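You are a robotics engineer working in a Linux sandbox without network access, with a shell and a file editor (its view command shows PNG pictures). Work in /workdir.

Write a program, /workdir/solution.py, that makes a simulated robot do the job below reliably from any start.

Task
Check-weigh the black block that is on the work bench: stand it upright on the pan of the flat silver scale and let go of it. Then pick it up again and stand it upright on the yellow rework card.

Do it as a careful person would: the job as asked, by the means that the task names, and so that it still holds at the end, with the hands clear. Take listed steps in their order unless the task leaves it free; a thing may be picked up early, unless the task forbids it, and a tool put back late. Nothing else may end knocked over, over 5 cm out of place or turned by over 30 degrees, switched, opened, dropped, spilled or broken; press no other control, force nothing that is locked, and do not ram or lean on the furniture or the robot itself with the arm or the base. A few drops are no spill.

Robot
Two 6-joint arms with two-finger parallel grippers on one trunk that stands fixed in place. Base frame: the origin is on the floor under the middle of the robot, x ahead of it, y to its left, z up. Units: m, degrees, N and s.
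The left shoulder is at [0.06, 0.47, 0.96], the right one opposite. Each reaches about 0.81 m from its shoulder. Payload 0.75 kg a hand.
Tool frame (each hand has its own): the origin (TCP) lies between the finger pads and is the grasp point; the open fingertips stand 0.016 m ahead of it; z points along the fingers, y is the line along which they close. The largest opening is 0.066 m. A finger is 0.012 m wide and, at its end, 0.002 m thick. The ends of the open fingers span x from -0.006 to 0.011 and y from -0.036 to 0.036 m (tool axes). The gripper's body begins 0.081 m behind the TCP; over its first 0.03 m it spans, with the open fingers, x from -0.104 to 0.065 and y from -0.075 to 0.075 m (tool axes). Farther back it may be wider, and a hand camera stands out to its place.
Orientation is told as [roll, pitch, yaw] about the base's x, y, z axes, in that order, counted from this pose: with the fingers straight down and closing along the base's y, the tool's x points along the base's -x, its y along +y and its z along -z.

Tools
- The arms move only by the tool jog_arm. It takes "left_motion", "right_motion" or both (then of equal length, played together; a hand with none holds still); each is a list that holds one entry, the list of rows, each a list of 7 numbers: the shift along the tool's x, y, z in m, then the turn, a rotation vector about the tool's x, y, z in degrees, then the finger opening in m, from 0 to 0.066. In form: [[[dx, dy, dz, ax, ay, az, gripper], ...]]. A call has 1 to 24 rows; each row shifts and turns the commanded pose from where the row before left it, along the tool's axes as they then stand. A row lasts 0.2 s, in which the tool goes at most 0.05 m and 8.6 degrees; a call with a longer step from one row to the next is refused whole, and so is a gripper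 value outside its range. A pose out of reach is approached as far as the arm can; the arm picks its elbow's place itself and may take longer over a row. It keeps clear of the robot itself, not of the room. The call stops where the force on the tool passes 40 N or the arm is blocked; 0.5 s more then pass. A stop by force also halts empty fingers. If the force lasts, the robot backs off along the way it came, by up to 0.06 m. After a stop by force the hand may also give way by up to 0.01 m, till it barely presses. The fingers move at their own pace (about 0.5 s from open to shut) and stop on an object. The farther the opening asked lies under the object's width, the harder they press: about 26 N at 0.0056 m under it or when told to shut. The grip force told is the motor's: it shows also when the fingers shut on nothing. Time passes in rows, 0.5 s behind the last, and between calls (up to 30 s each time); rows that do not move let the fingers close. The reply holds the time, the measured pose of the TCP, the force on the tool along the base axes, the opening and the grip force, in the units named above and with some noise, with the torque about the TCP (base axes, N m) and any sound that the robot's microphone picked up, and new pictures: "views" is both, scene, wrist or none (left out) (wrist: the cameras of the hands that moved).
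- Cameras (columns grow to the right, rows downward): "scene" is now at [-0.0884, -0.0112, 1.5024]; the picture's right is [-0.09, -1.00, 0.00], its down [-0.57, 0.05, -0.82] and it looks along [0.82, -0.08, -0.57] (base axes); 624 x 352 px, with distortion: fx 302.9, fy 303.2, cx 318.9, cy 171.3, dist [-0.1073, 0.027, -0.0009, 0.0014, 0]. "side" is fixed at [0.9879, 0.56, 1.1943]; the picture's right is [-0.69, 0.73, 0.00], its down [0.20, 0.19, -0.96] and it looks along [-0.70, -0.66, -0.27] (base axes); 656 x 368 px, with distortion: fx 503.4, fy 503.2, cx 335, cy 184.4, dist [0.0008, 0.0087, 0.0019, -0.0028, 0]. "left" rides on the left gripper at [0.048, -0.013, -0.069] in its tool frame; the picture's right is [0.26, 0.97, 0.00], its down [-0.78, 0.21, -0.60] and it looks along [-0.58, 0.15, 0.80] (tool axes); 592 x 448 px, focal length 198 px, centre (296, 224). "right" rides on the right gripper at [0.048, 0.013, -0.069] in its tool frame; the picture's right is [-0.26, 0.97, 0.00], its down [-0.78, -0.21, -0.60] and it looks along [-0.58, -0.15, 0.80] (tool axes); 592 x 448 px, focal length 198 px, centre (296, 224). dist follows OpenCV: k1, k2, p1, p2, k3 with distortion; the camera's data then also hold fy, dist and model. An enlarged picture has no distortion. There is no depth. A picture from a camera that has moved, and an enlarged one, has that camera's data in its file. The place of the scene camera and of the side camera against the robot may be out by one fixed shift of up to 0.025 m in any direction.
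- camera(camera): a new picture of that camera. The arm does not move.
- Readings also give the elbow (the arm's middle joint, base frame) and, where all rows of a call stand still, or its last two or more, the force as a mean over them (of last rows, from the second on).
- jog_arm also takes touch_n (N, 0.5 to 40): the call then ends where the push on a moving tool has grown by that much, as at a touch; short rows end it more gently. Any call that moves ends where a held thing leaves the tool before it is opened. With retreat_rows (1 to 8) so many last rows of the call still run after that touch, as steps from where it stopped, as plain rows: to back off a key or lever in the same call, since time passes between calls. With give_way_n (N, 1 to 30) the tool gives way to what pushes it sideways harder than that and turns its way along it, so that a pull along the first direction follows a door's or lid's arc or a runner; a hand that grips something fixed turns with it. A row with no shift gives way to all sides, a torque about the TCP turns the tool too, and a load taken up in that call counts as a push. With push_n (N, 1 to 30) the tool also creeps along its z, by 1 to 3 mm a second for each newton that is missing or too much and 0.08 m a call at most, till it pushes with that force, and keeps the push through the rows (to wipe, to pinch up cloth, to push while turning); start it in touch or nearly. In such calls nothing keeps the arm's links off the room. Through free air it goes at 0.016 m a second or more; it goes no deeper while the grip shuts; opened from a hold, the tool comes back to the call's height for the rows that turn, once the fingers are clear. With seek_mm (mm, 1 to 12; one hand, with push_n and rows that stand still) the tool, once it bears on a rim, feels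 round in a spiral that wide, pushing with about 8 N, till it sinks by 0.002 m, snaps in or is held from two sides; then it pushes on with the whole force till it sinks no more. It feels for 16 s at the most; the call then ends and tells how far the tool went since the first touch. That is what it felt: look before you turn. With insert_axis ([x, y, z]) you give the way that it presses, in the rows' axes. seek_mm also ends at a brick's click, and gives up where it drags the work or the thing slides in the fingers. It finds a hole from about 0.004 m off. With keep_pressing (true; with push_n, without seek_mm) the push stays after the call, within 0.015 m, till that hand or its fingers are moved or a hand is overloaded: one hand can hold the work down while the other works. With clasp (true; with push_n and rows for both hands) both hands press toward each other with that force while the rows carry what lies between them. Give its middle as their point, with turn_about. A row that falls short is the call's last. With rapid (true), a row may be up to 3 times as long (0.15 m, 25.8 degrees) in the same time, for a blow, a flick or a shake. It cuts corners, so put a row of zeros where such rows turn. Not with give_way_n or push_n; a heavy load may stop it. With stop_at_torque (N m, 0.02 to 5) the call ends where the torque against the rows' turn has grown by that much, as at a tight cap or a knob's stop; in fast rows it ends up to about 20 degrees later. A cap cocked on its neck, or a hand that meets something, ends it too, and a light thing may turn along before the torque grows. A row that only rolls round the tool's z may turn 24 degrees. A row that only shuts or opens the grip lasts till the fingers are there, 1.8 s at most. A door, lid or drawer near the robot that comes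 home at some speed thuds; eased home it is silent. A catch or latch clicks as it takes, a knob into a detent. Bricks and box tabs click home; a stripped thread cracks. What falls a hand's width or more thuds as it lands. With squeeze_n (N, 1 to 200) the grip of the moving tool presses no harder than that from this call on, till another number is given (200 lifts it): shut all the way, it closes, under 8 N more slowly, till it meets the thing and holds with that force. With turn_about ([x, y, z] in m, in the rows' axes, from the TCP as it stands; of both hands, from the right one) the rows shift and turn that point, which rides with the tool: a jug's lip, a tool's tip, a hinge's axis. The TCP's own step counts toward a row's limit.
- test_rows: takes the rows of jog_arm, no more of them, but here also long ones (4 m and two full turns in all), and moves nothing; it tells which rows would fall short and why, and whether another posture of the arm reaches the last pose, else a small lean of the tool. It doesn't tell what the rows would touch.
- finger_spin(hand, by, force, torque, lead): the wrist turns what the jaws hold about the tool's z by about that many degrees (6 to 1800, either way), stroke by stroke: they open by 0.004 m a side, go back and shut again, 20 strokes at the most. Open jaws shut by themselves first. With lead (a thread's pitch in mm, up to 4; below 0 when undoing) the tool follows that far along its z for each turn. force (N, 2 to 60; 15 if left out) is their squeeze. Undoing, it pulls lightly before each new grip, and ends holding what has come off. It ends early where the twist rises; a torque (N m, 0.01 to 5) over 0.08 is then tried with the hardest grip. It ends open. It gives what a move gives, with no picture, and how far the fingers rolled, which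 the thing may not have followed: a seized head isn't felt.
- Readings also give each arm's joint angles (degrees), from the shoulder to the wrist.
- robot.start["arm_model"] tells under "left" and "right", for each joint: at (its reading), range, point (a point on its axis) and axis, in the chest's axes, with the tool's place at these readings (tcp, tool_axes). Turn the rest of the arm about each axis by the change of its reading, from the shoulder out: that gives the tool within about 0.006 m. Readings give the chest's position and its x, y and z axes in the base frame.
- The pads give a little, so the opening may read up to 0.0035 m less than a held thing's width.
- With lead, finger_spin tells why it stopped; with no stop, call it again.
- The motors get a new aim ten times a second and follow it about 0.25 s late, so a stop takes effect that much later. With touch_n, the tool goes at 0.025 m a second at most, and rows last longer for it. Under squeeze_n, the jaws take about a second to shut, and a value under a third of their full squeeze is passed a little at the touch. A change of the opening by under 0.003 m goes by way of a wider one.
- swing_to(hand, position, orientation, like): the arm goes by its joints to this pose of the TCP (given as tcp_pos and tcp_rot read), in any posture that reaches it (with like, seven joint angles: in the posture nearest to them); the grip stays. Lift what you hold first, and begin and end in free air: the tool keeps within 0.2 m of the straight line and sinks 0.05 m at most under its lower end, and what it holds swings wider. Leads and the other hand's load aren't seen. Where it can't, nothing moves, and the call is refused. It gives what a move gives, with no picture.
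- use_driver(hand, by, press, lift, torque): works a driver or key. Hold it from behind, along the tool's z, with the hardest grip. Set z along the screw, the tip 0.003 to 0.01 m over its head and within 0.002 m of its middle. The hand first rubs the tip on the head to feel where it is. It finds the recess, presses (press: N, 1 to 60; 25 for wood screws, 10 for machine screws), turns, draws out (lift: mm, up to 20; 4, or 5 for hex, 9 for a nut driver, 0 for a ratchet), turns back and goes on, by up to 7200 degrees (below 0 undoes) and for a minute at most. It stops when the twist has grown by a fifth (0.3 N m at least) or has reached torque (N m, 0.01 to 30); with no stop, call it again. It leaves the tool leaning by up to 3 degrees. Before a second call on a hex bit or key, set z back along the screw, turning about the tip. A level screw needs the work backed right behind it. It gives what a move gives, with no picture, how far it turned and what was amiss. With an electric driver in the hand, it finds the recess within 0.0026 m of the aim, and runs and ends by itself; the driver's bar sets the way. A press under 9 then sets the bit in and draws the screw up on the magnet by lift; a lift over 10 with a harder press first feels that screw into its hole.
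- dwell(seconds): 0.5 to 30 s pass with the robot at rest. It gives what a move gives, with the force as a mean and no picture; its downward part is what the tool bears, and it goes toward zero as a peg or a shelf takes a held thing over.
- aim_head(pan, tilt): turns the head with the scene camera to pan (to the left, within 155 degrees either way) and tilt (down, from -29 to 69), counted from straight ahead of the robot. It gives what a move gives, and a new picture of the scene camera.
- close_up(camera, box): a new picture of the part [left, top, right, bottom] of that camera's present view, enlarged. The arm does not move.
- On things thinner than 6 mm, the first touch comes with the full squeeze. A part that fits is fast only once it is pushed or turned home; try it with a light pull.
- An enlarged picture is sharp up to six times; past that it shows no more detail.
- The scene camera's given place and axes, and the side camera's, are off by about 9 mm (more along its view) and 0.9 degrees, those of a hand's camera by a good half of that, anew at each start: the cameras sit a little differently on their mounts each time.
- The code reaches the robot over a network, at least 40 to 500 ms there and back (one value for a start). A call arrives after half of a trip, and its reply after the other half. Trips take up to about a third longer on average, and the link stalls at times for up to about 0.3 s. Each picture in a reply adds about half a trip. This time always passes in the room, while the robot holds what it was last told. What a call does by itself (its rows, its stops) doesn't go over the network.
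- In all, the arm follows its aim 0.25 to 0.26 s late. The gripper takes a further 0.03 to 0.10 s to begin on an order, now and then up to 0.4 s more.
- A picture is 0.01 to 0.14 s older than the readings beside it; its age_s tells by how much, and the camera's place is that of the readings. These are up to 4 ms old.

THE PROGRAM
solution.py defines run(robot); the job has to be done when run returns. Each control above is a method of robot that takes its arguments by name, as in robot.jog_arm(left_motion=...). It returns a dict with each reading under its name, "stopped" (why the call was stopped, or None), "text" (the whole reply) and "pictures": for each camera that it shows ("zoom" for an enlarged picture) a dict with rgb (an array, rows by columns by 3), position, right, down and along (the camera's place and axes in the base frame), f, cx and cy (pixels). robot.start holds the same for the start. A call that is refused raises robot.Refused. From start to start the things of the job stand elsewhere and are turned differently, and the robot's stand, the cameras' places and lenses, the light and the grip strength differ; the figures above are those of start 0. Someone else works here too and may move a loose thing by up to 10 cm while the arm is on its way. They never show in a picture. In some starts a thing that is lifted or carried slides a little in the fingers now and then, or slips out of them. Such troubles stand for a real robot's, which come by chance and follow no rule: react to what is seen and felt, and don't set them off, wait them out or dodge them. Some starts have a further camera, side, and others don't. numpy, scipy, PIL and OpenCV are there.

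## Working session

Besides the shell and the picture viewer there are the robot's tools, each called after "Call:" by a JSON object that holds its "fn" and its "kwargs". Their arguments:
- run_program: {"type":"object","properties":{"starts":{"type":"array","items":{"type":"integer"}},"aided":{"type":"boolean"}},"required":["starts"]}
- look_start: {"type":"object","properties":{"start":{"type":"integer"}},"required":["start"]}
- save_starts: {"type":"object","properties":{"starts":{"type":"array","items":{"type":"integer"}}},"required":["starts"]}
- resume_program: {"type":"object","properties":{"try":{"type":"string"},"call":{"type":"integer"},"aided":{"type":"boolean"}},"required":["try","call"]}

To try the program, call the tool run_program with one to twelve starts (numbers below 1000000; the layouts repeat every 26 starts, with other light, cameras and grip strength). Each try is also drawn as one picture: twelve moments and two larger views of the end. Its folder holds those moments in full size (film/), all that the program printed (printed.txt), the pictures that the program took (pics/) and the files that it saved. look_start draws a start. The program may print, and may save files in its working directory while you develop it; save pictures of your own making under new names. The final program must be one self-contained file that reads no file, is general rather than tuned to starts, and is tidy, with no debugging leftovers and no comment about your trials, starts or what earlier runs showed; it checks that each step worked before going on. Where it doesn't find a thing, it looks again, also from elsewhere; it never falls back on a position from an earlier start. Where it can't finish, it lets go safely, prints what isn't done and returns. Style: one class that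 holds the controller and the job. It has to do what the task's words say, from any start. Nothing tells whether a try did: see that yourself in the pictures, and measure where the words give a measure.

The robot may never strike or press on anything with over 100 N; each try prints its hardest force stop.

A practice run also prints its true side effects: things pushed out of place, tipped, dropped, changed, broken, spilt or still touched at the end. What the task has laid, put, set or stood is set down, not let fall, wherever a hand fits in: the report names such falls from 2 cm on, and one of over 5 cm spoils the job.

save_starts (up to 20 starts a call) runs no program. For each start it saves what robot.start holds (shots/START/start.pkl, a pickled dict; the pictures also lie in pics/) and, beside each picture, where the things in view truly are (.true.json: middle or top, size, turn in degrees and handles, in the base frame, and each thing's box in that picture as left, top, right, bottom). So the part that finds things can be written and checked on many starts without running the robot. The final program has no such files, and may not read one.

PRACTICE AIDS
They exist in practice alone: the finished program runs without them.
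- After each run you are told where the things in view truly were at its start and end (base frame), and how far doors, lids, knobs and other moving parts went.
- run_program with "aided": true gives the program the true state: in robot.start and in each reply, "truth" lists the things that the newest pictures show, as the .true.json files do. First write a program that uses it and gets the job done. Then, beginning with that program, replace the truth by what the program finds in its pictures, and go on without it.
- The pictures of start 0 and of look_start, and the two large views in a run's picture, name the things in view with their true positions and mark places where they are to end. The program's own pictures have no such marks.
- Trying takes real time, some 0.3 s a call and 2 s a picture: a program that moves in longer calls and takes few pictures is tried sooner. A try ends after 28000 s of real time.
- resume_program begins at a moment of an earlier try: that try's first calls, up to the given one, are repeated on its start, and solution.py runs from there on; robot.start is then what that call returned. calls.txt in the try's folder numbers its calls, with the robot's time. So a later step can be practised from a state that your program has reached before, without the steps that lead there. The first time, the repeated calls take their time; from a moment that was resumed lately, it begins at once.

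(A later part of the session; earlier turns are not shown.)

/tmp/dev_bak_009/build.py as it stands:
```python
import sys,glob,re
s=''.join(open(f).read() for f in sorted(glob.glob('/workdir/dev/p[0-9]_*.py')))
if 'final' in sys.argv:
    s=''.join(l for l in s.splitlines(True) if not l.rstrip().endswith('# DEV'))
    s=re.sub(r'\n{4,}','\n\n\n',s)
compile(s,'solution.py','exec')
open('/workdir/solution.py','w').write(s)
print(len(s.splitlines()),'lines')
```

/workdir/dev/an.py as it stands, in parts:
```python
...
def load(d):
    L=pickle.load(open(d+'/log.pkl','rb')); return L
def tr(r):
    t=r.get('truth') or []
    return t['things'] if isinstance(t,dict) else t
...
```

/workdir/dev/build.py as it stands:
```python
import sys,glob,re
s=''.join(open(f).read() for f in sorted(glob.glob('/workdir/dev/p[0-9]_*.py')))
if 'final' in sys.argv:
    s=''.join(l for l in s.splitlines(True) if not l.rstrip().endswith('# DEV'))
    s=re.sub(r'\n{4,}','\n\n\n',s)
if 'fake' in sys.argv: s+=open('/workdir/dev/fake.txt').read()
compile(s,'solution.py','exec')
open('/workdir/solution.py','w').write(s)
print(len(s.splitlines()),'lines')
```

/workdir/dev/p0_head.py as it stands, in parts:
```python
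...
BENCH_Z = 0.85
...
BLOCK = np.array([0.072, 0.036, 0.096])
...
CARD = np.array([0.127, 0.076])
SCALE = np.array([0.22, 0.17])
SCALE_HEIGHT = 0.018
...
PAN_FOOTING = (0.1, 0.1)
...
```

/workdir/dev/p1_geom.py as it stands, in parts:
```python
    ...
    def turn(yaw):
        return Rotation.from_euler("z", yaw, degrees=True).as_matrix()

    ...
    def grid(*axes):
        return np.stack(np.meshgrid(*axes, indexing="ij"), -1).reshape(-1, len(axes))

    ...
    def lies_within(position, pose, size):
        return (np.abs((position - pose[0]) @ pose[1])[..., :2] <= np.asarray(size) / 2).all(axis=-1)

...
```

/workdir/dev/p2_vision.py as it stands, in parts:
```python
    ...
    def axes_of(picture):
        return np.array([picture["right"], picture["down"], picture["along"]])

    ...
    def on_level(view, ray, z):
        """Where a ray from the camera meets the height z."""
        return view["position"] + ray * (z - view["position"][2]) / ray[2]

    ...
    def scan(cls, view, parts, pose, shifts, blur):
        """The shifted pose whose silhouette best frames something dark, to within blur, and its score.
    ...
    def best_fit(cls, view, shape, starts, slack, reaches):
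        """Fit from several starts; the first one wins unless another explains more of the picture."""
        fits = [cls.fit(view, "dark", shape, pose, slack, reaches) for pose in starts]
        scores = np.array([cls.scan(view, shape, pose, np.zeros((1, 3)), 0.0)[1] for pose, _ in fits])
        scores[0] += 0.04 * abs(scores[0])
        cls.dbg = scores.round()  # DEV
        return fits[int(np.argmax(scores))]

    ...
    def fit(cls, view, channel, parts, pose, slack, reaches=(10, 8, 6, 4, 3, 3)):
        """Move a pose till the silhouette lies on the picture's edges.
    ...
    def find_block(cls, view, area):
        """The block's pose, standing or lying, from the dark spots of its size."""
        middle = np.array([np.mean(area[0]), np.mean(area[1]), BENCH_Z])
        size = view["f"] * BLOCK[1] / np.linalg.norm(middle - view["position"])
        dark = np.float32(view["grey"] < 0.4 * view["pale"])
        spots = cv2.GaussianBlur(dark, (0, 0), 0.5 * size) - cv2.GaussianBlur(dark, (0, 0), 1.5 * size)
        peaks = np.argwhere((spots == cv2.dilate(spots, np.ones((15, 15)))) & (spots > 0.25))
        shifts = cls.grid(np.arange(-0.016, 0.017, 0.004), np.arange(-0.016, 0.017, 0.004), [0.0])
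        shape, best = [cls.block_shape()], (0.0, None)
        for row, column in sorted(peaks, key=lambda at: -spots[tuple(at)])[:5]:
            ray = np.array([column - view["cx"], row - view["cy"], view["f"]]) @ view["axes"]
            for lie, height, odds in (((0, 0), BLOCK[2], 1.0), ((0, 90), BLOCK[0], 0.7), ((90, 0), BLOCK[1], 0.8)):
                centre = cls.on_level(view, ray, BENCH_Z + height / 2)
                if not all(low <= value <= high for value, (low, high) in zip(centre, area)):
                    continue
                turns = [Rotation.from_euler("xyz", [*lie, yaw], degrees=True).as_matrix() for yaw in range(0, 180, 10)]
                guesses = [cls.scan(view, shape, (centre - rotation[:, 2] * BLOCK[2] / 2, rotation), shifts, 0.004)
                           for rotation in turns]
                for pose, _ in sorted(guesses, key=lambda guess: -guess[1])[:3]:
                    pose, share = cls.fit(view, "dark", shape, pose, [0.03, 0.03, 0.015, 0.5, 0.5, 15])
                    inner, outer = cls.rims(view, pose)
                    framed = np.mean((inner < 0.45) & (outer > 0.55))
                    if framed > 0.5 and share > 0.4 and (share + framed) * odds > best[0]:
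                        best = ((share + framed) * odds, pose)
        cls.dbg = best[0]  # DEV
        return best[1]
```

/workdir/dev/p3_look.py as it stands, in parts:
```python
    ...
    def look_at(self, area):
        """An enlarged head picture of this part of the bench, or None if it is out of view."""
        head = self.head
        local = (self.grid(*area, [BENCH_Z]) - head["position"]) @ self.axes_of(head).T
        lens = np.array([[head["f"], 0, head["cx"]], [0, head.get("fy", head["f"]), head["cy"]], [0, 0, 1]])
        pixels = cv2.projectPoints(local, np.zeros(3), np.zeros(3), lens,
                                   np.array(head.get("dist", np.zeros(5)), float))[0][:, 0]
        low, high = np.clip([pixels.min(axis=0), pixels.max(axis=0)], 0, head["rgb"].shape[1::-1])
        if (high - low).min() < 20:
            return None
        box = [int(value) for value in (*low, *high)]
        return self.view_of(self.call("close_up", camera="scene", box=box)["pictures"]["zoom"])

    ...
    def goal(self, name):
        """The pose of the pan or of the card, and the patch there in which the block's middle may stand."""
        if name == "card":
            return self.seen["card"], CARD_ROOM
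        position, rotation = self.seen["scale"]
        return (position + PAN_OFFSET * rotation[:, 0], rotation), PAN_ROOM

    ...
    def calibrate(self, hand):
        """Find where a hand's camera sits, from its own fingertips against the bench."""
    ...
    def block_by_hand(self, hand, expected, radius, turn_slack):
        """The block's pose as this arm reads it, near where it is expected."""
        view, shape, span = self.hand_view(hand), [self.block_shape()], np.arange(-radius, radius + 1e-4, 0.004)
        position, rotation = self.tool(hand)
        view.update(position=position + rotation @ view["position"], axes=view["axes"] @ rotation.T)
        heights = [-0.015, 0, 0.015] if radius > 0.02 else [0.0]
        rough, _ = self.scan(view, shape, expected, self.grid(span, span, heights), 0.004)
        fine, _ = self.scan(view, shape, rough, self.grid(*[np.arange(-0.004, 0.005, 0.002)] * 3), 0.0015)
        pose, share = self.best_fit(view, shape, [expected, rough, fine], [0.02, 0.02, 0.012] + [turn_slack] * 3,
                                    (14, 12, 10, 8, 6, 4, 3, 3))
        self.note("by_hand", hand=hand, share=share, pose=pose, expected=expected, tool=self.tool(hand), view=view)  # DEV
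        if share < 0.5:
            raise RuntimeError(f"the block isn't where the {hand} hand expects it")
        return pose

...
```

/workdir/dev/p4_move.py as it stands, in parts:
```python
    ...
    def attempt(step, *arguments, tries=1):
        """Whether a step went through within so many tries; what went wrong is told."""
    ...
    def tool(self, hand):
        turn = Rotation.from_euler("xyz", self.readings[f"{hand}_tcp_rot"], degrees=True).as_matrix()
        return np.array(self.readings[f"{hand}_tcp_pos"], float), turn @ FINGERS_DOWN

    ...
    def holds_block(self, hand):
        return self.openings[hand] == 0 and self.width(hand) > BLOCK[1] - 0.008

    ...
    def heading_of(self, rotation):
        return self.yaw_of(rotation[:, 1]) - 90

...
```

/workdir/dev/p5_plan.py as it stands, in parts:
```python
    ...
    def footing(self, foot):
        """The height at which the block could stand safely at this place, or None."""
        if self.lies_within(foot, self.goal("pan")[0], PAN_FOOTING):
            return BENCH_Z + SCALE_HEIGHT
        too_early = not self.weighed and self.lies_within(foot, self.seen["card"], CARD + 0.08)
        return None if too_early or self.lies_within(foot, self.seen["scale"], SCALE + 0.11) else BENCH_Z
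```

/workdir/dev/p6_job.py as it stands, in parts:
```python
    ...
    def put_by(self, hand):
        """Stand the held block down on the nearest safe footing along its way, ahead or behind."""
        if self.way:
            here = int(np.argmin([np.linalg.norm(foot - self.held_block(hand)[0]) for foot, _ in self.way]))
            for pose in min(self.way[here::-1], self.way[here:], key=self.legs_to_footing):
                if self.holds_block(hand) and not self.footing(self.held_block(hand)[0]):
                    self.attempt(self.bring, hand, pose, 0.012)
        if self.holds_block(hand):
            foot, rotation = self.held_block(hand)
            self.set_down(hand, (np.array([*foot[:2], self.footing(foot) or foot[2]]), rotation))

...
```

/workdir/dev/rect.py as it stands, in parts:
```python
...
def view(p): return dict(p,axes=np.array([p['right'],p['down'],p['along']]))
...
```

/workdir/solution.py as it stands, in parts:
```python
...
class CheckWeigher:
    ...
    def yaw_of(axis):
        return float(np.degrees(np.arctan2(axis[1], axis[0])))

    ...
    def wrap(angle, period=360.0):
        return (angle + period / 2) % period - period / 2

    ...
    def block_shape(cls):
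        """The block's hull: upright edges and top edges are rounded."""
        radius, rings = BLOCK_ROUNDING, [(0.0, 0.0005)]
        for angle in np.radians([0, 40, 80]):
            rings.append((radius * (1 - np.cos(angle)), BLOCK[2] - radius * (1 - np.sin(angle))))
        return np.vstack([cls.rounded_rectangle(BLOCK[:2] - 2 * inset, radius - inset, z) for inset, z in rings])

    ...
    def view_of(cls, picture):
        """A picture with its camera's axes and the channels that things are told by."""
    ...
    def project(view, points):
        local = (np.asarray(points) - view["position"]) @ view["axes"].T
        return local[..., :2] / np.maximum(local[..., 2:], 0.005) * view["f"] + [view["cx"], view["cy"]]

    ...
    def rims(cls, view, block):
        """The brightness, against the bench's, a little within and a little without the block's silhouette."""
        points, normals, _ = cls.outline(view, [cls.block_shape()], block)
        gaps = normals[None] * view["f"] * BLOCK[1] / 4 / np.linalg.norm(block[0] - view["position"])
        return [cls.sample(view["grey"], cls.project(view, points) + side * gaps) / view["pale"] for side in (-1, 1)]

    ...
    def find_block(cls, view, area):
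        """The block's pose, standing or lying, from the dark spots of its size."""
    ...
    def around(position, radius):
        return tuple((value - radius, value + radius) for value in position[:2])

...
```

View /workdir/dev/s1.png

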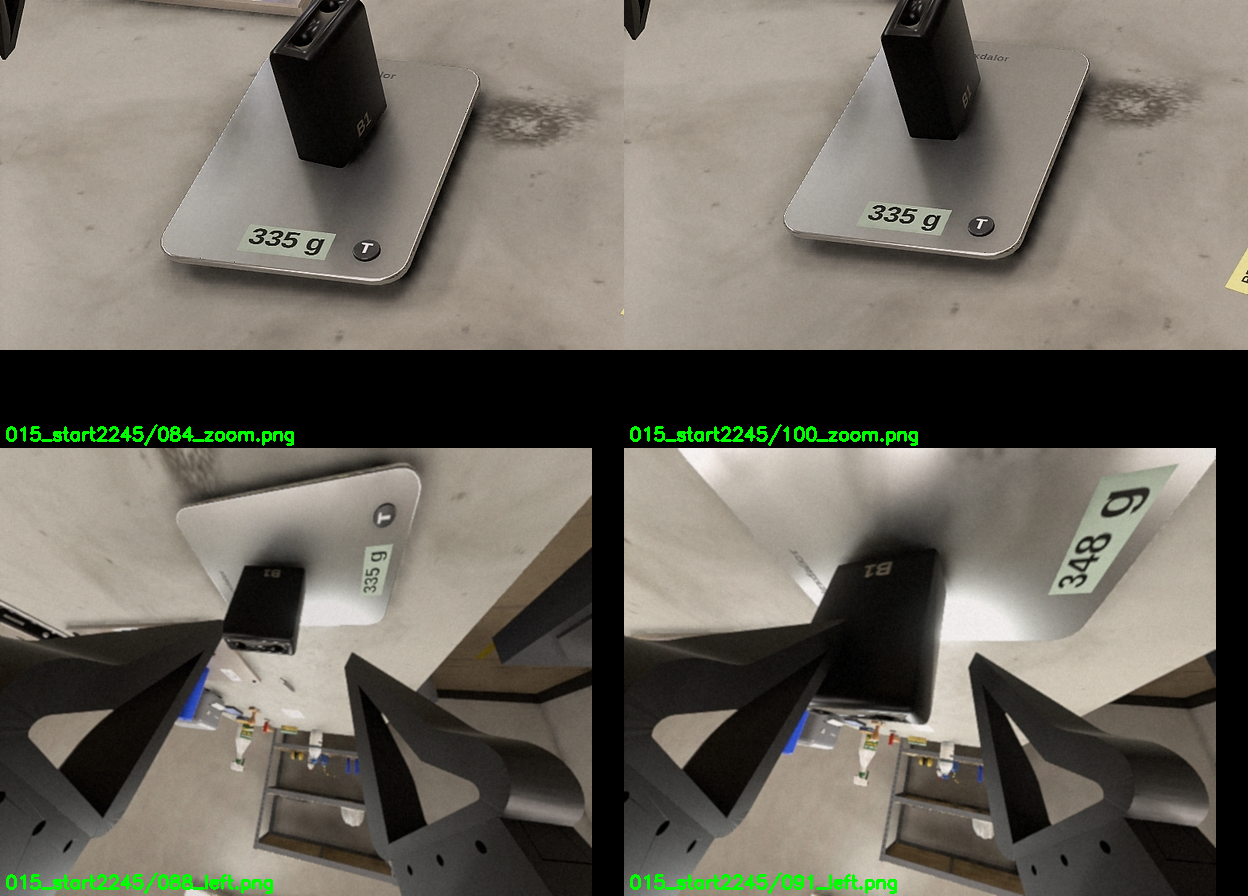

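View /workdir/dev/s2.png

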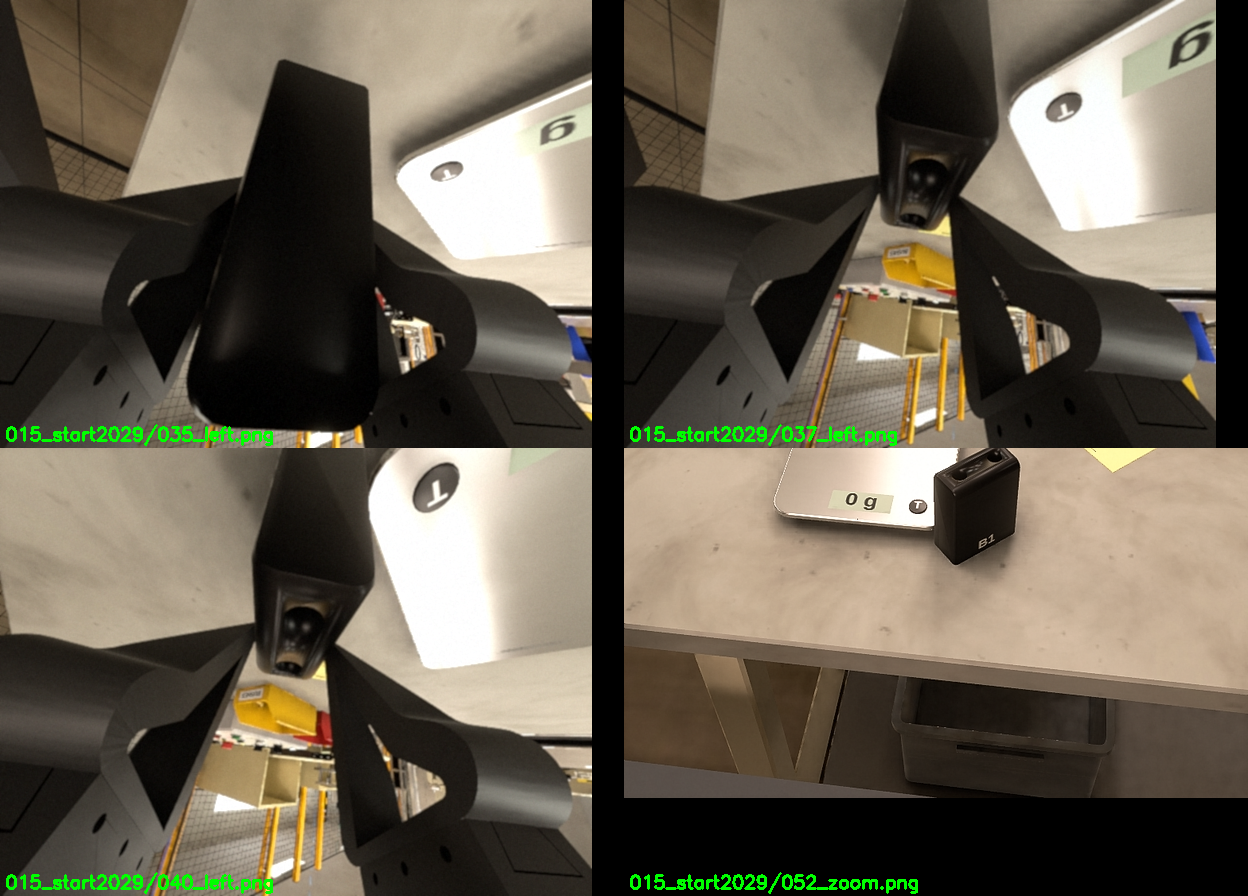

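```bash
cd /workdir && python3 dev/build.py && cat runs/015_start2245/pics/084_zoom.json | head -40; cat > dev/rp.py <<'EOF'
import sys,json,cv2,numpy as np
sys.path.insert(0,'/workdir')
from solution import *
C=CheckWeigher
def pic(f):
    j=json.load(open(f[:-4]+'.json')); j={k:(np.array(v) if isinstance(v,list) else v) for k,v in j.items()}
    j['rgb']=cv2.imread(f)[...,::-1].copy(); return j
if __name__=='__main__':
    for n in (84,100):
        v=C.view_of(pic(f'runs/015_start2245/pics/{n:03d}_zoom.png'))
        p=C.find_block(v,C.around([0.548,0.355],0.16))
        print(n,p[0].round(3),C.yaw_of(p[1][:,0]),p[1][2,2],C.dbg)
EOF
python3 dev/rp.py
```

```text
1001 lines
{"position": [-0.1025, 0.0147, 1.4787], "right": [0.14, -0.9901, 0.0], "down": [-0.7233, -0.1023, -0.6829], "along": [0.6762, 0.0956, -0.7305], "f": 1284.4, "cx": 703.0, "cy": 257.6, "age_s": 0.026}84 [0.544 0.366 0.848] 64.88491115204945 0.9999939254051408 1.0210526315789474Traceback (most recent call last):
  File "/workdir/dev/rp.py", line 12, in <module>
    print(n,p[0].round(3),C.yaw_of(p[1][:,0]),p[1][2,2],C.dbg)
            ~^^^
TypeError: 'NoneType' object is not subscriptable
```

```bash
cd /workdir && cat > dev/st1.py <<'EOF'
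import sys,numpy as np,glob
sys.path.insert(0,'/workdir'); sys.path.insert(0,'/workdir/dev')
from an import load,tr
from solution import *
from multiprocessing import Pool
C=CheckWeigher
def one(d):
    L=load(d); T={}; k=0; A=[];B=[]
    for n,a,r in L:
        if not n.startswith('note'):
            k+=n!='start'
            for x in tr(r): T[x['name']]=x
        if n=='close_up': pic=r['pictures']['zoom']
        if n=='camera': hp=list(r['pictures'].values())[0]
        if n=='note:locate' and a['thing']=='block':
            v=C.view_of(pic); b=T['black block']; p=a['pose']
            px=C.project(v,p[0]+C.block_shape()@p[1].T)
            A.append((d[5:],k,round(float(a['dbg']),2),round(C.wrap(C.yaw_of(p[1][:,0])-b['yaw'],180)),'top row',int(px[:,1].min()),b['centre']))
        if n=='note:by_hand':
            v=C.view_of(hp); v.update(a['view']); i,o=C.rims(v,a['pose'])
            dist=np.linalg.norm(a['pose'][0]+[0,0,.045]-a['tool'][0])
            B.append((round(a['share'],2),round(float(np.nanmean(i[np.isfinite(i)]<0.45)),2),round(dist,3),d[5:],k))
    return A,B
if __name__=='__main__':
    A=[];B=[]
    with Pool(2) as p:
        for a,b in p.imap(one,sys.argv[1:]): A+=a;B+=b
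    A.sort(key=lambda x:x[2]); print(len(A)); [print(a) for a in A[:16]]
    print('cut off',sum(a[5]<0 for a in A),'scores',np.percentile([a[2] for a in A],[5,25,50,75]))
    far=sorted(b for b in B if b[2]>0.11); print(len(far)); [print(b) for b in far[:10]]
    print('dark inside', sorted(b[1] for b in far)[:10])
EOF
python3 dev/st1.py runs/010_* runs/011_* runs/014_* runs/009_*
```

```text
147
('010_start140', 9, 0.43, 50, 'top row', 56, [0.342, 0.009, 0.898])
('010_start386', 13, 0.61, -1, 'top row', 38, [0.361, -0.078, 0.898])
('009_start5', 414, 0.67, 1, 'top row', 31, [0.472, -0.065, 0.898])
('010_start358', 63, 0.7, -7, 'top row', -1, [0.553, 0.1, 0.916])
('009_start5', 334, 0.73, 0, 'top row', 31, [0.454, -0.042, 0.898])
('010_start113', 9, 0.74, -1, 'top row', 52, [0.337, 0.057, 0.898])
('009_start5', 370, 0.75, 0, 'top row', 30, [0.46, -0.036, 0.898])
('010_start331', 9, 0.76, 2, 'top row', 45, [0.354, -0.054, 0.898])
('009_start15', 9, 0.77, 5, 'top row', 64, [0.255, 0.137, 0.898])
('009_start15', 174, 0.78, 3, 'top row', 20, [0.563, -0.04, 0.898])
('009_start8', 119, 0.78, -3, 'top row', 4, [0.503, 0.079, 0.916])
('010_start386', 207, 0.8, 0, 'top row', 10, [0.585, -0.079, 0.898])
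('009_start1', 210, 0.8, 2, 'top row', 16, [0.603, -0.049, 0.898])
('009_start5', 9, 0.8, 1, 'top row', 51, [0.31, 0.006, 0.898])
('009_start3', 63, 0.81, -1, 'top row', -6, [0.554, 0.124, 0.916])
('010_start167', 122, 0.82, -3, 'top row', 0, [0.552, 0.076, 0.916])
cut off 17 scores [0.8 0.9 1.  1.8]
117
(0.7, 0.84, np.float64(0.139), '011_start498', 14)
(0.75, 1.0, np.float64(0.147), '014_start1013', 14)
(0.76, 0.97, np.float64(0.148), '011_start524', 14)
(0.79, 0.91, np.float64(0.165), '011_start140', 14)
(0.8, 0.95, np.float64(0.15), '010_start194', 117)
(0.84, 0.97, np.float64(0.13), '010_start386', 142)
(0.85, 1.0, np.float64(0.146), '011_start441', 257)
(0.86, 1.0, np.float64(0.153), '014_start1001', 148)
(0.87, 0.9, np.float64(0.133), '014_start1010', 15)
(0.87, 0.9, np.float64(0.14), '011_start140', 186)
dark inside [0.83, 0.84, 0.9, 0.9, 0.9, 0.91, 0.91, 0.91, 0.91, 0.91]
```

Call:
{"fn": "run_program", "kwargs": {"starts": [2245,2029], "aided": true}}

```text
start 2245: the program ran to its end; ended at 152 s after 137 calls; force stops 0; side effects: none; picture: runs/016_start2245/film.png
truly, at the start (base frame, m): black block middle [0.337, 0.057, 0.898], turned 166.0 degrees; parts scale pan top [0.548, 0.355, 0.868], turned -90.0 degrees; rework card middle [0.483, 0.076, 0.85], turned -14.0 degrees; parts scale tare button middle [0.444, 0.3, 0.869], slid to -0.0 (shut 0.0, open 0.002); parts scale middle [0.53, 0.355, 0.859], turned -90.0 degrees
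truly, at the end (base frame, m): black block middle [0.49, 0.074, 0.898], turned 165.0 degrees; parts scale pan top [0.548, 0.355, 0.868], turned -90.0 degrees; rework card middle [0.483, 0.076, 0.85], turned -14.0 degrees; parts scale tare button middle [0.444, 0.3, 0.869], slid to -0.0 (shut 0.0, open 0.002); parts scale middle [0.53, 0.355, 0.859], turned -90.0 degrees; oil cup middle [0.61, -0.62, 0.885], turned -90.0 degrees; stop button middle [0.725, -0.47, 0.943], slid to -0.0 (shut 0.0, open 0.004); line start button middle [0.725, -0.375, 0.943], slid to -0.0 (shut 0.0, open 0.004); reset button middle [0.725, -0.565, 0.943], slid to -0.0 (shut 0.0, open 0.004); pivot bush middle [0.677, -0.253, 0.864], turned -76.0 degrees; emergency stop button middle [0.725, -0.662, 0.965], slid to 0.0 (shut 0.0, open 0.007); plug gauge middle [0.626, 0.71, 0.856], turned -78.0 degrees
truly, parts that move: parts scale tare button slides from 0 (shut) to 2 (open) mm: -0 at the start, -0 to -0 on the way, -0 at the end; stop button slides from 0 (shut) to 4 (open) mm: -0 at the start, -0 to -0 on the way, -0 at the end; line start button slides from 0 (shut) to 4 (open) mm: -0 at the start, -0 to -0 on the way, -0 at the end; reset button slides from 0 (shut) to 4 (open) mm: -0 at the start, -0 to -0 on the way, -0 at the end; emergency stop button slides from 0 (shut) to 7 (open) mm: 0 at the start, 0 to 0 on the way, 0 at the end
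Done: the block was stood on the scale and now stands on the rework card.

start 2029: the program ran to its end; ended at 300 s after 237 calls; force stops 0; side effects: none; picture: runs/016_start2029/film.png
truly, at the start (base frame, m): black block middle [0.358, 0.067, 0.898], turned -59.0 degrees; parts scale pan top [0.548, 0.174, 0.868], turned -90.0 degrees; rework card middle [0.604, -0.053, 0.85], turned -137.0 degrees; parts scale tare button middle [0.444, 0.119, 0.869], slid to -0.0 (shut 0.0, open 0.002); parts scale middle [0.53, 0.174, 0.859], turned -90.0 degrees; pivot bush middle [0.648, -0.222, 0.863], turned -70.0 degrees; pivot bush middle [0.678, -0.208, 0.863], turned -50.0 degrees; pivot bush middle [0.677, -0.253, 0.864], turned -76.0 degrees; parts bin middle [0.71, -0.22, 0.885], turned -90.0 degrees; pivot bush middle [0.722, -0.184, 0.864], turned -131.0 degrees; pivot bush middle [0.724, -0.239, 0.864], turned 34.0 degrees
truly, at the end (base frame, m): black block middle [0.607, -0.049, 0.898], turned -140.0 degrees; parts scale pan top [0.548, 0.174, 0.868], turned -90.0 degrees; rework card middle [0.604, -0.053, 0.85], turned -137.0 degrees; plug gauge middle [0.626, 0.529, 0.856], turned -78.0 degrees; oil cup middle [0.61, -0.62, 0.885], turned -90.0 degrees; stop button middle [0.725, -0.47, 0.943], slid to -0.0 (shut 0.0, open 0.004); parts scale middle [0.53, 0.174, 0.859], turned -90.0 degrees; line start button middle [0.725, -0.375, 0.943], slid to -0.0 (shut 0.0, open 0.004); parts scale tare button middle [0.444, 0.119, 0.869], slid to -0.0 (shut 0.0, open 0.002); reset button middle [0.725, -0.565, 0.943], slid to -0.0 (shut 0.0, open 0.004); pivot bush middle [0.648, -0.222, 0.863], turned -70.0 degrees;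 emergency stop button middle [0.725, -0.662, 0.965], slid to 0.0 (shut 0.0, open 0.007); pivot bush middle [0.677, -0.253, 0.864], turned -76.0 degrees
truly, parts that move: parts scale tare button slides from 0 (shut) to 2 (open) mm: -0 at the start, -0 to -0 on the way, -0 at the end; line start button slides from 0 (shut) to 4 (open) mm: -0 at the start, -0 to -0 on the way, -0 at the end; emergency stop button slides from 0 (shut) to 7 (open) mm: 0 at the start, 0 to 0 on the way, 0 at the end; stop button slides from 0 (shut) to 4 (open) mm: -0 at the start, -0 to -0 on the way, -0 at the end; reset button slides from 0 (shut) to 4 (open) mm: -0 at the start, -0 to -0 on the way, -0 at the end; far belt button slides from 0 (shut) to 4 (open) mm: -0 at the start, -0 to -0 on the way, -0 at the end
the block has slid in the left hand
Done: the block was stood on the scale and now stands on the rework card.
```

```bash
cd /workdir && python3 dev/an.py 1 runs/016_start2245 | grep -E "locate block|by_hand|plan" | cut -c1-200 | head -24; python3 dev/an.py 2 runs/016_start2029 | awk '$1>=22 && $1<=56' | cut -c1-230; cat dev/ti.py
```

```text
9 locate block [0.328, 0.071, 0.85] -16 up 1.00 1.7
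11 plan {'name': 'pan', 'cost': 0.11} ['left', 25, -15.59, -10, None] B [0.337, 0.057, 0.898] 166.0 t0
14 by_hand sh 0.91 grip in tool [-17.7  -6.8 156.2] jump [19.5 -3.8 -8.3] [1.9 0.5 0.7] B [0.337, 0.057, 0.898] 166.0 t0
16 by_hand sh 0.91 grip in tool [-3.7 -2.1 82.3] jump [-2.2 -0.1  1.8] [ 0.2 -1.  -0.1] B [0.337, 0.057, 0.898] 166.0 t0
18 by_hand sh 0.89 grip in tool [ 2.4  2.4 46.2] jump [-0.6 -0.7  1.9] [ 0.2 -0.2  0. ] B [0.337, 0.057, 0.898] 166.0 t0
20 by_hand sh 0.85 grip in tool [ 0.8 -0.6 -3. ] jump [-1.3 -0.9  2.4] [ 0.  -0.1 -0.1] B [0.337, 0.057, 0.898] 166.0 t0
81 locate block [0.543, 0.364, 0.868] 167 up 1.00 1.35
82 plan {'name': 'card', 'cost': 0.073} ['left', 30, 347.11, -15, None] B [0.553, 0.353, 0.916] 172.0 t0
84 by_hand sh 0.92 grip in tool [ -5.9   2.3 148.1] jump [ 6.4  4.6 -6.2] [1.2 0.6 3.1] B [0.553, 0.353, 0.916] 172.0 t0
86 by_hand sh 0.91 grip in tool [-7.6 -0.4 83.8] jump [-1.4 -0.3  3. ] [ 0.2 -0.   0.3] B [0.553, 0.353, 0.916] 172.0 t0
88 by_hand sh 0.89 grip in tool [-0.8  0.8 43.4] jump [-0.1 -0.2  2.1] [ 0.  -0.   0.2] B [0.553, 0.353, 0.916] 172.0 t0
90 by_hand sh 0.84 grip in tool [-1.2  0.3 -1.7] jump [-0.5 -0.8  1.6] [ 0.   0.2 -0.1] B [0.553, 0.353, 0.916] 172.0 t0
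136 locate block [0.481, 0.089, 0.85] 164 up 1.00 1.76
22 jog_arm left 2 [0.3599, 0.0624, 0.8981] [-1.0, -32.8, -56.4] 0.0357 [-3.0, 3.9, 5.3] []
22 gripped left [26.6  0.  35.7] B [0.359, 0.067, 0.898] -58.0 t0
23 jog_arm left 2 [0.3591, 0.0631, 0.8982] [-1.0, -32.2, -56.4] 0.0357 [-3.7, 6.8, -5.1] []
23 lift {'rise': 0.0, 'lag': [0.001, -0.003, 0.014], 'stretch': 0.415}  B [0.358, 0.067, 0.898] -58.0 t0
24 jog_arm left 2 [0.3582, 0.0643, 0.8985] [-1.0, -31.4, -56.4] 0.0357 [0.5, 0.0, -8.9] []
24 lift {'rise': 0.0, 'lag': [0.002, -0.005, 0.023], 'stretch': 0.417}  B [0.357, 0.069, 0.899] -58.0 t1
25 jog_arm left 2 [0.3566, 0.066, 0.8993] [-1.2, -30.1, -56.3] 0.0357 [-0.3, 1.6, -13.3] []
25 lift {'rise': 0.001, 'lag': [0.004, -0.006, 0.031], 'stretch': 0.42}  B [0.356, 0.07, 0.9] -58.0 t2
26 jog_arm left 2 [0.3565, 0.0658, 0.9056] [-1.3, -29.8, -56.4] 0.0357 [-0.1, -0.8, -14.0] []
26 lift {'rise': 0.007, 'lag': [0.004, -0.006, 0.034], 'stretch': 0.423}  B [0.356, 0.07, 0.906] -58.0 t3
27 jog_arm left 2 [0.357, 0.0651, 0.9146] [-1.3, -29.9, -56.3] 0.0357 [0.1, -1.5, -14.3] []
27 lift {'rise': 0.016, 'lag': [0.003, -0.005, 0.034], 'stretch': 0.426}  B [0.357, 0.07, 0.915] -58.0 t2
28 stays scale sh 0.52 [0. 0. 0.] False
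29 jog_arm left 3 [0.3584, 0.0635, 0.942] [-1.0, -30.6, -56.5] 0.0357 [-0.4, 0.6, -10.9] []
30 in_hand CHG [45.0, 182.0, 38.0, 181.0, 221.0, 218.0, 263.0, 264.0, 334.0] tcp in block [ 4.3 -0.5 90.8] rot [ 0.3 -1.9 -0.3] tool [0.358, 0.064, 0.942] B [0.358, 0.069, 0.898] -58.0 t0 foot 0
30 bring {'miss': [0.004, -0.006, -0.041], 'tolerance': 0.02, 'k': 0}  B [0.358, 0.069, 0.898] -58.0 t0
31 jog_arm left 5 [0.3576, 0.0646, 0.9771] [-1.3, -27.2, -56.6] 0.0357 [0.5, -1.5, -12.2] []
32 in_hand  [396.0, 224.0, 383.0, 374.0, 197.0, 138.0, 61.0, 60.0, 22.0] tcp in block [ 4.4 -0.4 90.9] rot [ 0.1  0.2 -0.4] tool [0.358, 0.065, 0.977] B [0.357, 0.072, 0.934] -58.0 t3 foot 34
32 bring {'miss': [-0.0, -0.001, -0.005], 'tolerance': 0.02, 'k': 1}  B [0.357, 0.072, 0.934] -58.0 t3
32 trouble {'text': 'the block has slid in the left hand'}  B [0.357, 0.072, 0.934] -58.0 t3
33 jog_arm left 2 [0.3588, 0.0631, 0.9794] [-1.3, -27.8, -56.5] 0.0357 [8.5, -12.2, -3.7] []
33 lower dz 35.0 lag -25.6 0 [8.5, -12.2, -3.7]
34 jog_arm left 2 [0.3582, 0.0633, 0.9768] [-1.3, -28.0, -56.5] 0.0357 [9.3, -15.2, -1.5] []
34 lower dz 32.4 lag -23.2 0 [9.3, -15.2, -1.5]
35 jog_arm left 2 [0.3577, 0.0642, 0.9725] [-1.3, -28.1, -56.5] 0.0357 [9.9, -14.1, -0.8] []
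35 lower dz 28.1 lag -22.5 0 [9.9, -14.1, -0.8]
36 jog_arm left 2 [0.3576, 0.0648, 0.97] [-1.3, -28.4, -56.4] 0.0357 [8.4, -12.0, -0.4] []
36 lower dz 25.6 lag -20.0 0 [8.4, -12.0, -0.4]
37 jog_arm left 2 [0.3577, 0.0648, 0.9673] [-1.3, -28.7, -56.4] 0.0357 [7.4, -10.2, -0.1] []
37 lower dz 22.9 lag -17.7 0 [7.4, -10.2, -0.1]
38 jog_arm left 2 [0.358, 0.0644, 0.9659] [-1.2, -29.1, -56.4] 0.0357 [5.5, -7.4, 1.2] []
38 lower dz 21.5 lag -14.1 0 [5.5, -7.4, 1.2]
39 jog_arm left 2 [0.357, 0.0654, 0.9617] [-1.2, -29.2, -56.5] 0.0357 [5.4, -7.0, 2.0] []
39 lower dz 17.3 lag -13.3 0 [5.4, -7.0, 2.0]
40 jog_arm left 2 [0.3571, 0.0653, 0.9596] [-1.2, -29.5, -56.6] 0.0357 [3.7, -5.0, 2.1] []
40 lower dz 15.2 lag -10.4 0 [3.7, -5.0, 2.1]
41 jog_arm left 2 [0.3577, 0.0646, 0.9585] [-1.1, -30.0, -56.6] 0.0357 [1.0, -3.0, 3.8] []
41 lower dz 14.1 lag -6.5 0 [1.0, -3.0, 3.8]
42 jog_arm left 2 [0.3578, 0.0649, 0.9547] [-1.1, -30.1, -56.6] 0.0357 [0.9, -1.1, 4.6] []
42 lower dz 10.3 lag -5.3 0 [0.9, -1.1, 4.6]
43 jog_arm left 2 [0.3578, 0.065, 0.9498] [-1.1, -30.1, -56.5] 0.0357 [1.7, -0.8, 2.9] []
43 lower dz 5.4 lag -5.2 0 [1.7, -0.8, 2.9]
44 jog_arm left 2 [0.3578, 0.0652, 0.9444] [-1.1, -30.1, -56.4] 0.0357 [3.2, -2.3, 4.3] []
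44 lower dz -0.0 lag -5.6 0 [3.2, -2.3, 4.3]
45 jog_arm left 2 [0.3583, 0.0644, 0.9418] [-1.0, -30.5, -56.4] 0.0357 [1.5, -1.5, 6.5] []
45 lower dz -2.6 lag -3.2 0 [1.5, -1.5, 6.5]
46 jog_arm left 2 [0.3593, 0.0629, 0.9419] [-0.9, -31.3, -56.5] 0.0357 [5.0, -6.6, 13.4] []
46 lower dz -2.5 lag 1.9 0 [5.0, -6.6, 13.4]
47 jog_arm left 2 [0.36, 0.062, 0.9417] [-0.9, -31.9, -56.6] 0.0357 [3.7, -5.1, 17.1] []
47 lower dz -2.7 lag 6.7 1 [3.7, -5.1, 17.1]
48 jog_arm left 2 [0.36, 0.062, 0.9418] [-0.9, -31.9, -56.5] 0.0357 [-1.2, 2.4, 2.6] []
49 jog_arm left 2 [0.3596, 0.0624, 0.9417] [-0.9, -31.7, -56.6] 0.0658 [-2.3, 3.2, -2.9] []
49 released {}  B [0.36, 0.067, 0.898] -58.0 t0
50 jog_arm left 3 [0.3526, 0.0705, 0.9357] [-1.3, -28.1, -56.4] 0.0658 [2.7, -2.7, -8.4] []
51 jog_arm left 6 [0.3533, 0.0703, 0.9837] [-1.0, -31.7, -56.6] 0.0658 [0.2, -1.5, -9.3] []
52 jog_arm left 4 [0.3507, 0.0787, 1.0136] [-1.1, -31.7, -56.5] 0.0658 [-0.3, -1.0, -9.8] []
53 jog_arm left 4 [0.347, 0.0878, 1.049] [-0.5, -31.9, -56.5] 0.0658 [1.5, -0.2, -9.5] []
54 jog_arm left 14 [0.3593, 0.4482, 1.1065] [-0.1, 0.8, -0.1] 0.0658 [-13.3, 0.1, -11.2] []
55 swing_to left  [0.36, 0.449, 1.1067] [0.0, 0.7, -0.1] 0.0658 [2.9, -1.7, 5.0] []
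56 locate scale [0.506, 0.17, 0.868] 1 up 1.00 [0.81, 0.9, -0.0]
# replay hand-camera fits with the current code
import sys,time,numpy as np,cv2
sys.path.insert(0,'/workdir'); sys.path.insert(0,'/workdir/dev')
from an import *
from solution import *
from multiprocessing import Pool
C=CheckWeigher
class Fake:
    def __init__(s,start): s.start=start
    def camera(s,camera): return s.reply
def one(d):
    L=load(d); f=Fake(L[0][2]); c=C(f); T={}; k=0; out=[d]; row=[]; ap=[]
    for i,(n,a,r) in enumerate(L):
        if not n.startswith('note'):
            c.readings.update(r); k+=n!='start'
            for x in tr(r): T[x['name']]=x
        if n=='camera': f.reply=r; cam=a['camera']
        if n=='note:calibrate': c.calibrate(cam); ap.append('cal %.2f'%C.log[-1][1]['share'])
        if n=='note:by_hand':
            dist=np.linalg.norm(a['expected'][0]+[0,0,.045]-a['tool'][0]); first=not any(m[0]=='note:by_hand' for m in L[i-4:i])
            try: c.block_by_hand(cam,a['expected'],0.064 if first else 0.012,4 if first else 3 if dist>0.06 else .7)
            except RuntimeError: pass
            e=C.log[-1][1]; j=np.linalg.norm(e['pose'][0]-a['pose'][0])
            if e['share']<0.7 or j>0.003: ap.append(f"{k}: {a['share']:.2f}->{e['share']:.2f} d{dist*1000:.0f} j{np.linalg.norm(e['pose'][0]-a['expected'][0])*1000:.0f}")
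        if n=='note:gripped':
            c.held=a['held']; z0=c.tool(a['hand'])[0][2]-T['black block']['centre'][2]; h0=(-c.held[0]@c.held[1])[2]; row.append('\n  |')
        if n=='note:in_hand':
            c.openings[cam]=0; c.check_grip(cam); h=(-c.held[0]@c.held[1])[2]
            t=(c.tool(cam)[0][2]-T['black block']['centre'][2]-z0)*1000; m=(h-h0)*1000
            if abs(m-t)>8:
                e=C.log[-1][1]; v=e['view']; im=np.uint8(255*(f.reply['pictures'][cam]['rgb'][...,::-1]/255.)**0.6).copy()
                for q in C.project(v,C.outline(v,[C.block_shape()],e['pose'],8)[0]): cv2.circle(im,tuple(int(x) for x in q),1,(0,255,0),-1)
                cv2.putText(im,str(e['dbg']),(5,20),0,0.5,(0,0,255),1); cv2.imwrite(f'dev/o_{d[5:]}_{k}.png',im)
            row.append(f"{m:.0f}/{t:.0f}"+(f"!{k}" if abs(m-t)>8 else ''))
    return ' '.join(out+['\n ']+[x+';' for x in ap]+row)
if __name__=='__main__':
    with Pool(4) as p:
        for o in p.imap(one,sys.argv[1:]): print(o)
```

```bash
cd /workdir && cat > dev/rp2.py <<'EOF'
import sys,numpy as np
sys.path.insert(0,'/workdir'); sys.path.insert(0,'/workdir/dev')
from rp import *
from an import load
shape=[C.block_shape()]
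for n in (84,100):
    v=C.view_of(pic(f'runs/015_start2245/pics/{n:03d}_zoom.png')); print(n,v['rgb'].shape)
    size=v['f']*BLOCK[1]/np.linalg.norm(np.array([.548,.355,.85])-v['position'])
    dark=np.float32(v['grey']<0.4*v['pale'])
    spots=cv2.GaussianBlur(dark,(0,0),0.5*size)-cv2.GaussianBlur(dark,(0,0),1.5*size)
    peaks=np.argwhere((spots==cv2.dilate(spots,np.ones((15,15))))&(spots>0.25)); print('peaks',peaks.tolist())
    sh=C.grid(np.arange(-0.016,0.017,0.004),np.arange(-0.016,0.017,0.004),[0.0])
    for row,col in peaks:
        ray=np.array([col-v['cx'],row-v['cy'],v['f']])@v['axes']; c=C.on_level(v,ray,BENCH_Z+.048); print(' centre',c.round(3))
        if abs(c[1]-.36)>.08: continue
        for yaw in range(0,180,10):
            R=C.turn(yaw); p,s=C.scan(v,shape,(c-[0,0,.048],R),sh,0.004)
            q,share=C.fit(v,'dark',shape,p,[0.03,0.03,0.015,0.5,0.5,15]); i,o=C.rims(v,q)
            print('  ',yaw,round(s),((p[0]-c)[:2]*1000).round(),'->',round(C.yaw_of(q[1][:,0])),'%.2f %.2f'%(share,np.mean((i<.45)&(o>.55))))
# the hand's first look
L=load('runs/016_start2245')
class F:
    start=L[0][2]
    def camera(s,camera): return s.reply
f=F(); c=C(f)
for n,a,r in L:
    if not n.startswith('note'): c.readings.update(r)
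    if n=='camera': f.reply=r; c.calibrate('left'); break
t=c.tool('left'); v=C.view_of(r['pictures']['left']); off=(v['position']-t[0])@t[1]; ax=v['axes']@t[1]
p=pic('runs/015_start2245/pics/088_left.png'); R=C.axes_of(p).T@ax; u,_,w=np.linalg.svd(R); R=u@w; pos=p['position']-R@off
c.tool=lambda h:(pos,R); f.reply={'pictures':{'left':p}}
hd=c.heading_of(R); print('hand heading',hd)
for d in (0,30,60,90,120,150):
    try: q=c.block_by_hand('left',(np.array([.556,.36,.862]),C.turn(hd+d)),0.064,4.0)
    except RuntimeError: pass
    e=C.log[-1][1]; vv=C.view_of(p); vv.update(e['view']); i,o=C.rims(vv,e['pose'])
    print(d,'share %.2f'%e['share'],C.dbg,round(C.yaw_of(e['pose'][1][:,0])),e['pose'][0].round(3),'dark inside %.2f'%np.mean(i<.45))
EOF
python3 dev/rp2.py
```

```text
84 (350, 624, 3)
peaks [[0, 0], [117, 336]]
 centre [0.6 0.7 0.9]
 centre [0.5 0.4 0.9]
   0 244 [16. 12.] -> -10 0.69 0.67
   10 215 [16. 16.] -> 12 0.31 0.40
   20 201 [12. 12.] -> 15 0.29 0.41
   30 193 [-4.  8.] -> 30 0.31 0.41
   40 210 [0. 8.] -> 44 0.34 0.50
   50 233 [4. 4.] -> 64 0.43 0.60
   60 265 [12.  4.] -> 65 0.42 0.60
   70 279 [12.  4.] -> 66 0.40 0.61
   80 219 [12.  4.] -> 66 0.41 0.61
   90 129 [16.  4.] -> 82 0.43 0.52
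   100 119 [16.  4.] -> 83 0.46 0.50
   110 184 [12.  4.] -> 122 0.11 0.62
   120 268 [16.  8.] -> 114 0.21 0.62
   130 136 [12.  4.] -> 126 0.36 0.63
   140 114 [16.  4.] -> 137 0.38 0.53
   150 115 [16.  4.] -> 169 0.64 0.67
   160 232 [12.  4.] -> 170 0.46 0.57
   170 249 [16.  8.] -> 170 0.67 0.67
100 (350, 624, 3)
peaks [[0, 0], [97, 315]]
 centre [0.6 0.7 0.9]
 centre [0.5 0.4 0.9]
   0 200 [16.  8.] -> 2 0.69 0.62
   10 212 [16. 12.] -> 15 0.38 0.38
   20 223 [ 8. 12.] -> 23 0.31 0.41
   30 236 [4. 8.] -> 31 0.31 0.42
   40 216 [4. 4.] -> 41 0.34 0.52
   50 238 [8. 4.] -> 53 0.38 0.62
   60 204 [12.  4.] -> 53 0.38 0.61
   70 82 [8. 0.] -> 92 0.40 0.33
   80 57 [16.  0.] -> 93 0.44 0.32
   90 12 [16.  0.] -> 93 0.44 0.32
   100 -19 [16.  0.] -> 93 0.43 0.32
   110 -5 [ 4. -8.] -> 120 0.28 0.30
   120 -8 [ 4. -8.] -> 121 0.28 0.30
   130 10 [ 8. -4.] -> 126 0.27 0.32
   140 19 [16.  0.] -> 138 0.29 0.32
   150 35 [16.  0.] -> 147 0.28 0.32
   160 25 [ 8. -4.] -> 165 0.23 0.33
   170 37 [16.  4.] -> -179 0.69 0.62
hand heading 64.98536952010323
0 share 0.54 [83. 99. 94.] 64 [0.6 0.4 0.8] dark inside 0.97
30 share 0.48 [104.  97.  97.] 95 [0.5 0.3 0.9] dark inside 0.67
60 share 0.59 [164. 154. 158.] 126 [0.6 0.4 0.9] dark inside 0.84
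90 share 0.66 [154. 163. 168.] 157 [0.6 0.4 0.9] dark inside 0.91
120 share 0.90 [266. 258. 258.] -178 [0.6 0.4 0.9] dark inside 0.92
150 share 0.53 [173. 139. 137.] -151 [0.6 0.3 0.9] dark inside 0.80
```

```bash
cd /workdir && python3 - <<'EOF'
def sub(p,*pairs):
    s=open(p).read()
    for a,b in pairs:
        assert s.count(a)==1,(p,a,s.count(a))
        s=s.replace(a,b)
    open(p,'w').write(s)
sub('dev/p2_vision.py',
('''        shifts = cls.grid(np.arange(-0.016, 0.017, 0.004), np.arange(-0.016, 0.017, 0.004), [0.0])
''','''        shifts = cls.grid(*[np.arange(-0.024, 0.025, 0.004)] * 2, [0.0])
'''),
('''key=lambda guess: -guess[1])[:3]:''','''key=lambda guess: -guess[1])[:6]:'''))
sub('dev/p3_look.py',
('''        """An enlarged head picture of this part of the bench, or None if it is out of view."""
        head = self.head
        local = (self.grid(*area, [BENCH_Z]) - head["position"]) @ self.axes_of(head).T
''','''        """An enlarged head picture of this part of the bench and what stands on it, or None if it is out of view."""
        head = self.head
        local = (self.grid(*area, [BENCH_Z, BENCH_Z + BLOCK[2] / 2]) - head["position"]) @ self.axes_of(head).T
'''),
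('''        """The block's pose as this arm reads it, near where it is expected."""
''','''        """The block's pose as this arm reads it, near where it is expected; a wide search also tries other turns."""
'''),
('''        heights = [-0.015, 0, 0.015] if radius > 0.02 else [0.0]
''','''        heights, yaws = ([-0.015, 0, 0.015], [-60, -30, 30, 60, 90]) if radius > 0.02 else ([0.0], [])
'''),
('''        pose, share = self.best_fit(view, shape, [expected, rough, fine], [0.02, 0.02, 0.012] + [turn_slack] * 3,
                                    (14, 12, 10, 8, 6, 4, 3, 3))
''','''        starts = [expected, rough, fine] + [(fine[0], self.turn(yaw) @ fine[1]) for yaw in yaws]
        slack, reaches = [0.02, 0.02, 0.012] + [turn_slack] * 3, (14, 12, 10, 8, 6, 4, 3, 3)
        pose, share = self.best_fit(view, shape, starts, slack, reaches)
'''),
('''        if share < 0.5:
            raise RuntimeError(f"the block isn't where the {hand} hand expects it")
''','''        if share < 0.5 or abs(self.yaw_of(pose[1][:, 0] @ expected[1])) > 25:
            raise RuntimeError(f"the block doesn't stand as the {hand} hand expects it")
'''))
sub('dev/p5_plan.py',
('''        if self.lies_within(foot, self.goal("pan")[0], PAN_FOOTING):
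            return BENCH_Z + SCALE_HEIGHT
        too_early = not self.weighed and self.lies_within(foot, self.seen["card"], CARD + 0.08)
        return None if too_early or self.lies_within(foot, self.seen["scale"], SCALE + 0.11) else BENCH_Z
''','''        if self.lies_within(foot, self.goal("pan")[0], PAN_FOOTING):
            return BENCH_Z + SCALE_HEIGHT
        if self.lies_within(foot, self.seen["block"], (0.024, 0.024)):
            return self.seen["block"][0][2]
        too_early = not self.weighed and self.lies_within(foot, self.seen["card"], CARD + 0.08)
        over_rim = foot[2] > BENCH_Z + SCALE_HEIGHT / 3 and self.lies_within(foot, self.seen["scale"], SCALE + 0.11)
        return None if too_early or over_rim else BENCH_Z
'''))
sub('dev/p6_job.py',
('''        if self.way:
            here =''','''        if self.way and self.holds_block(hand):
            self.attempt(self.check_grip, hand)
            here ='''))
EOF
python3 dev/build.py && python3 dev/rp.py; echo; python3 dev/rp2.py | tail -7; time python3 dev/ti.py runs/010_* runs/011_* runs/014_* runs/016_* 2>&1 | grep -v "^  |" | cut -c1-250
```

```text
1006 lines
84 [0.571 0.379 0.845] 166.01568433626838 0.9999857296764857 1.3691529709228825
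100 [0.569 0.387 0.853] 1.1667790857218931 0.9999897493123958 1.4564240790655885

hand heading 64.98536952010323
0 share 0.91 [ 83.  99.  94. 258.  71.  96. 168. 167.] 1 [0.6 0.4 0.9] dark inside 0.91
30 share 0.90 [104.  97.  97. 152.  73. 158. 141. 256.] -178 [0.6 0.4 0.9] dark inside 0.92
60 share 0.91 [164. 154. 158.   0. 103. 165. 258. 189.] -179 [0.6 0.4 0.9] dark inside 0.91
90 share 0.91 [154. 163. 168. 110. 170. 258. 172.  -4.] -179 [0.6 0.4 0.9] dark inside 0.92
120 share 0.90 [266. 258. 258. 161. 167. 179.  62. 107.] -178 [0.6 0.4 0.9] dark inside 0.92
150 share 0.89 [173. 139. 137. 149. 254. -64. 102. 142.] -177 [0.6 0.4 0.9] dark inside 0.89
runs/010_start113 
  cal 0.67; 
runs/010_start140 
 
runs/010_start167 
  cal 0.65; cal 0.65; 
runs/010_start194 
  cal 0.68; cal 0.66; 
runs/010_start222 
  cal 0.68; cal 0.62; 
runs/010_start250 
  cal 0.63; cal 0.65; 
runs/010_start277 
  cal 0.67; 
runs/010_start304 
  cal 0.66; 
runs/010_start331 
  cal 0.65; cal 0.64; 
runs/010_start358 
  cal 0.65; 73: 0.65->0.65 d3 j3; cal 0.66; 
runs/010_start386 
  cal 0.65; 86: 0.61->0.61 d5 j3; cal 0.65; 
runs/010_start413 
  cal 0.63; cal 0.64; 
runs/011_start140 
  cal 0.66; cal 0.66; 246: 0.67->0.67 d2 j1; 
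runs/011_start414 
  cal 0.66; cal 0.64; 
runs/011_start441 
  cal 0.65; 119: 0.65->0.65 d9 j1; cal 0.66; 
runs/011_start468 
  cal 0.64; 
runs/011_start498 
  cal 0.63; cal 0.65; 
runs/011_start524 
  cal 0.65; 126: 0.70->0.70 d2 j2; cal 0.65; 
runs/014_start1001 
  cal 0.66; cal 0.63; 
runs/014_start1003 
  cal 0.65; 71: 0.70->0.70 d6 j2; cal 0.63; 
runs/014_start1010 
  cal 0.66; cal 0.67; 
runs/014_start1012 
  cal 0.63; 21: 0.68->0.68 d1 j3; cal 0.65; 
runs/014_start1013 
  cal 0.66; 22: 0.66->0.66 d4 j2; 78: 0.66->0.66 d2 j2; cal 0.59; 
runs/014_start993 
  cal 0.67; cal 0.66; 
runs/016_start2029 
  cal 0.65; 132: 0.64->0.64 d2 j3; cal 0.65; 
runs/016_start2245 
  cal 0.64; 
real	2m2.707s
user	3m49.863s
sys	0m10.085s
```

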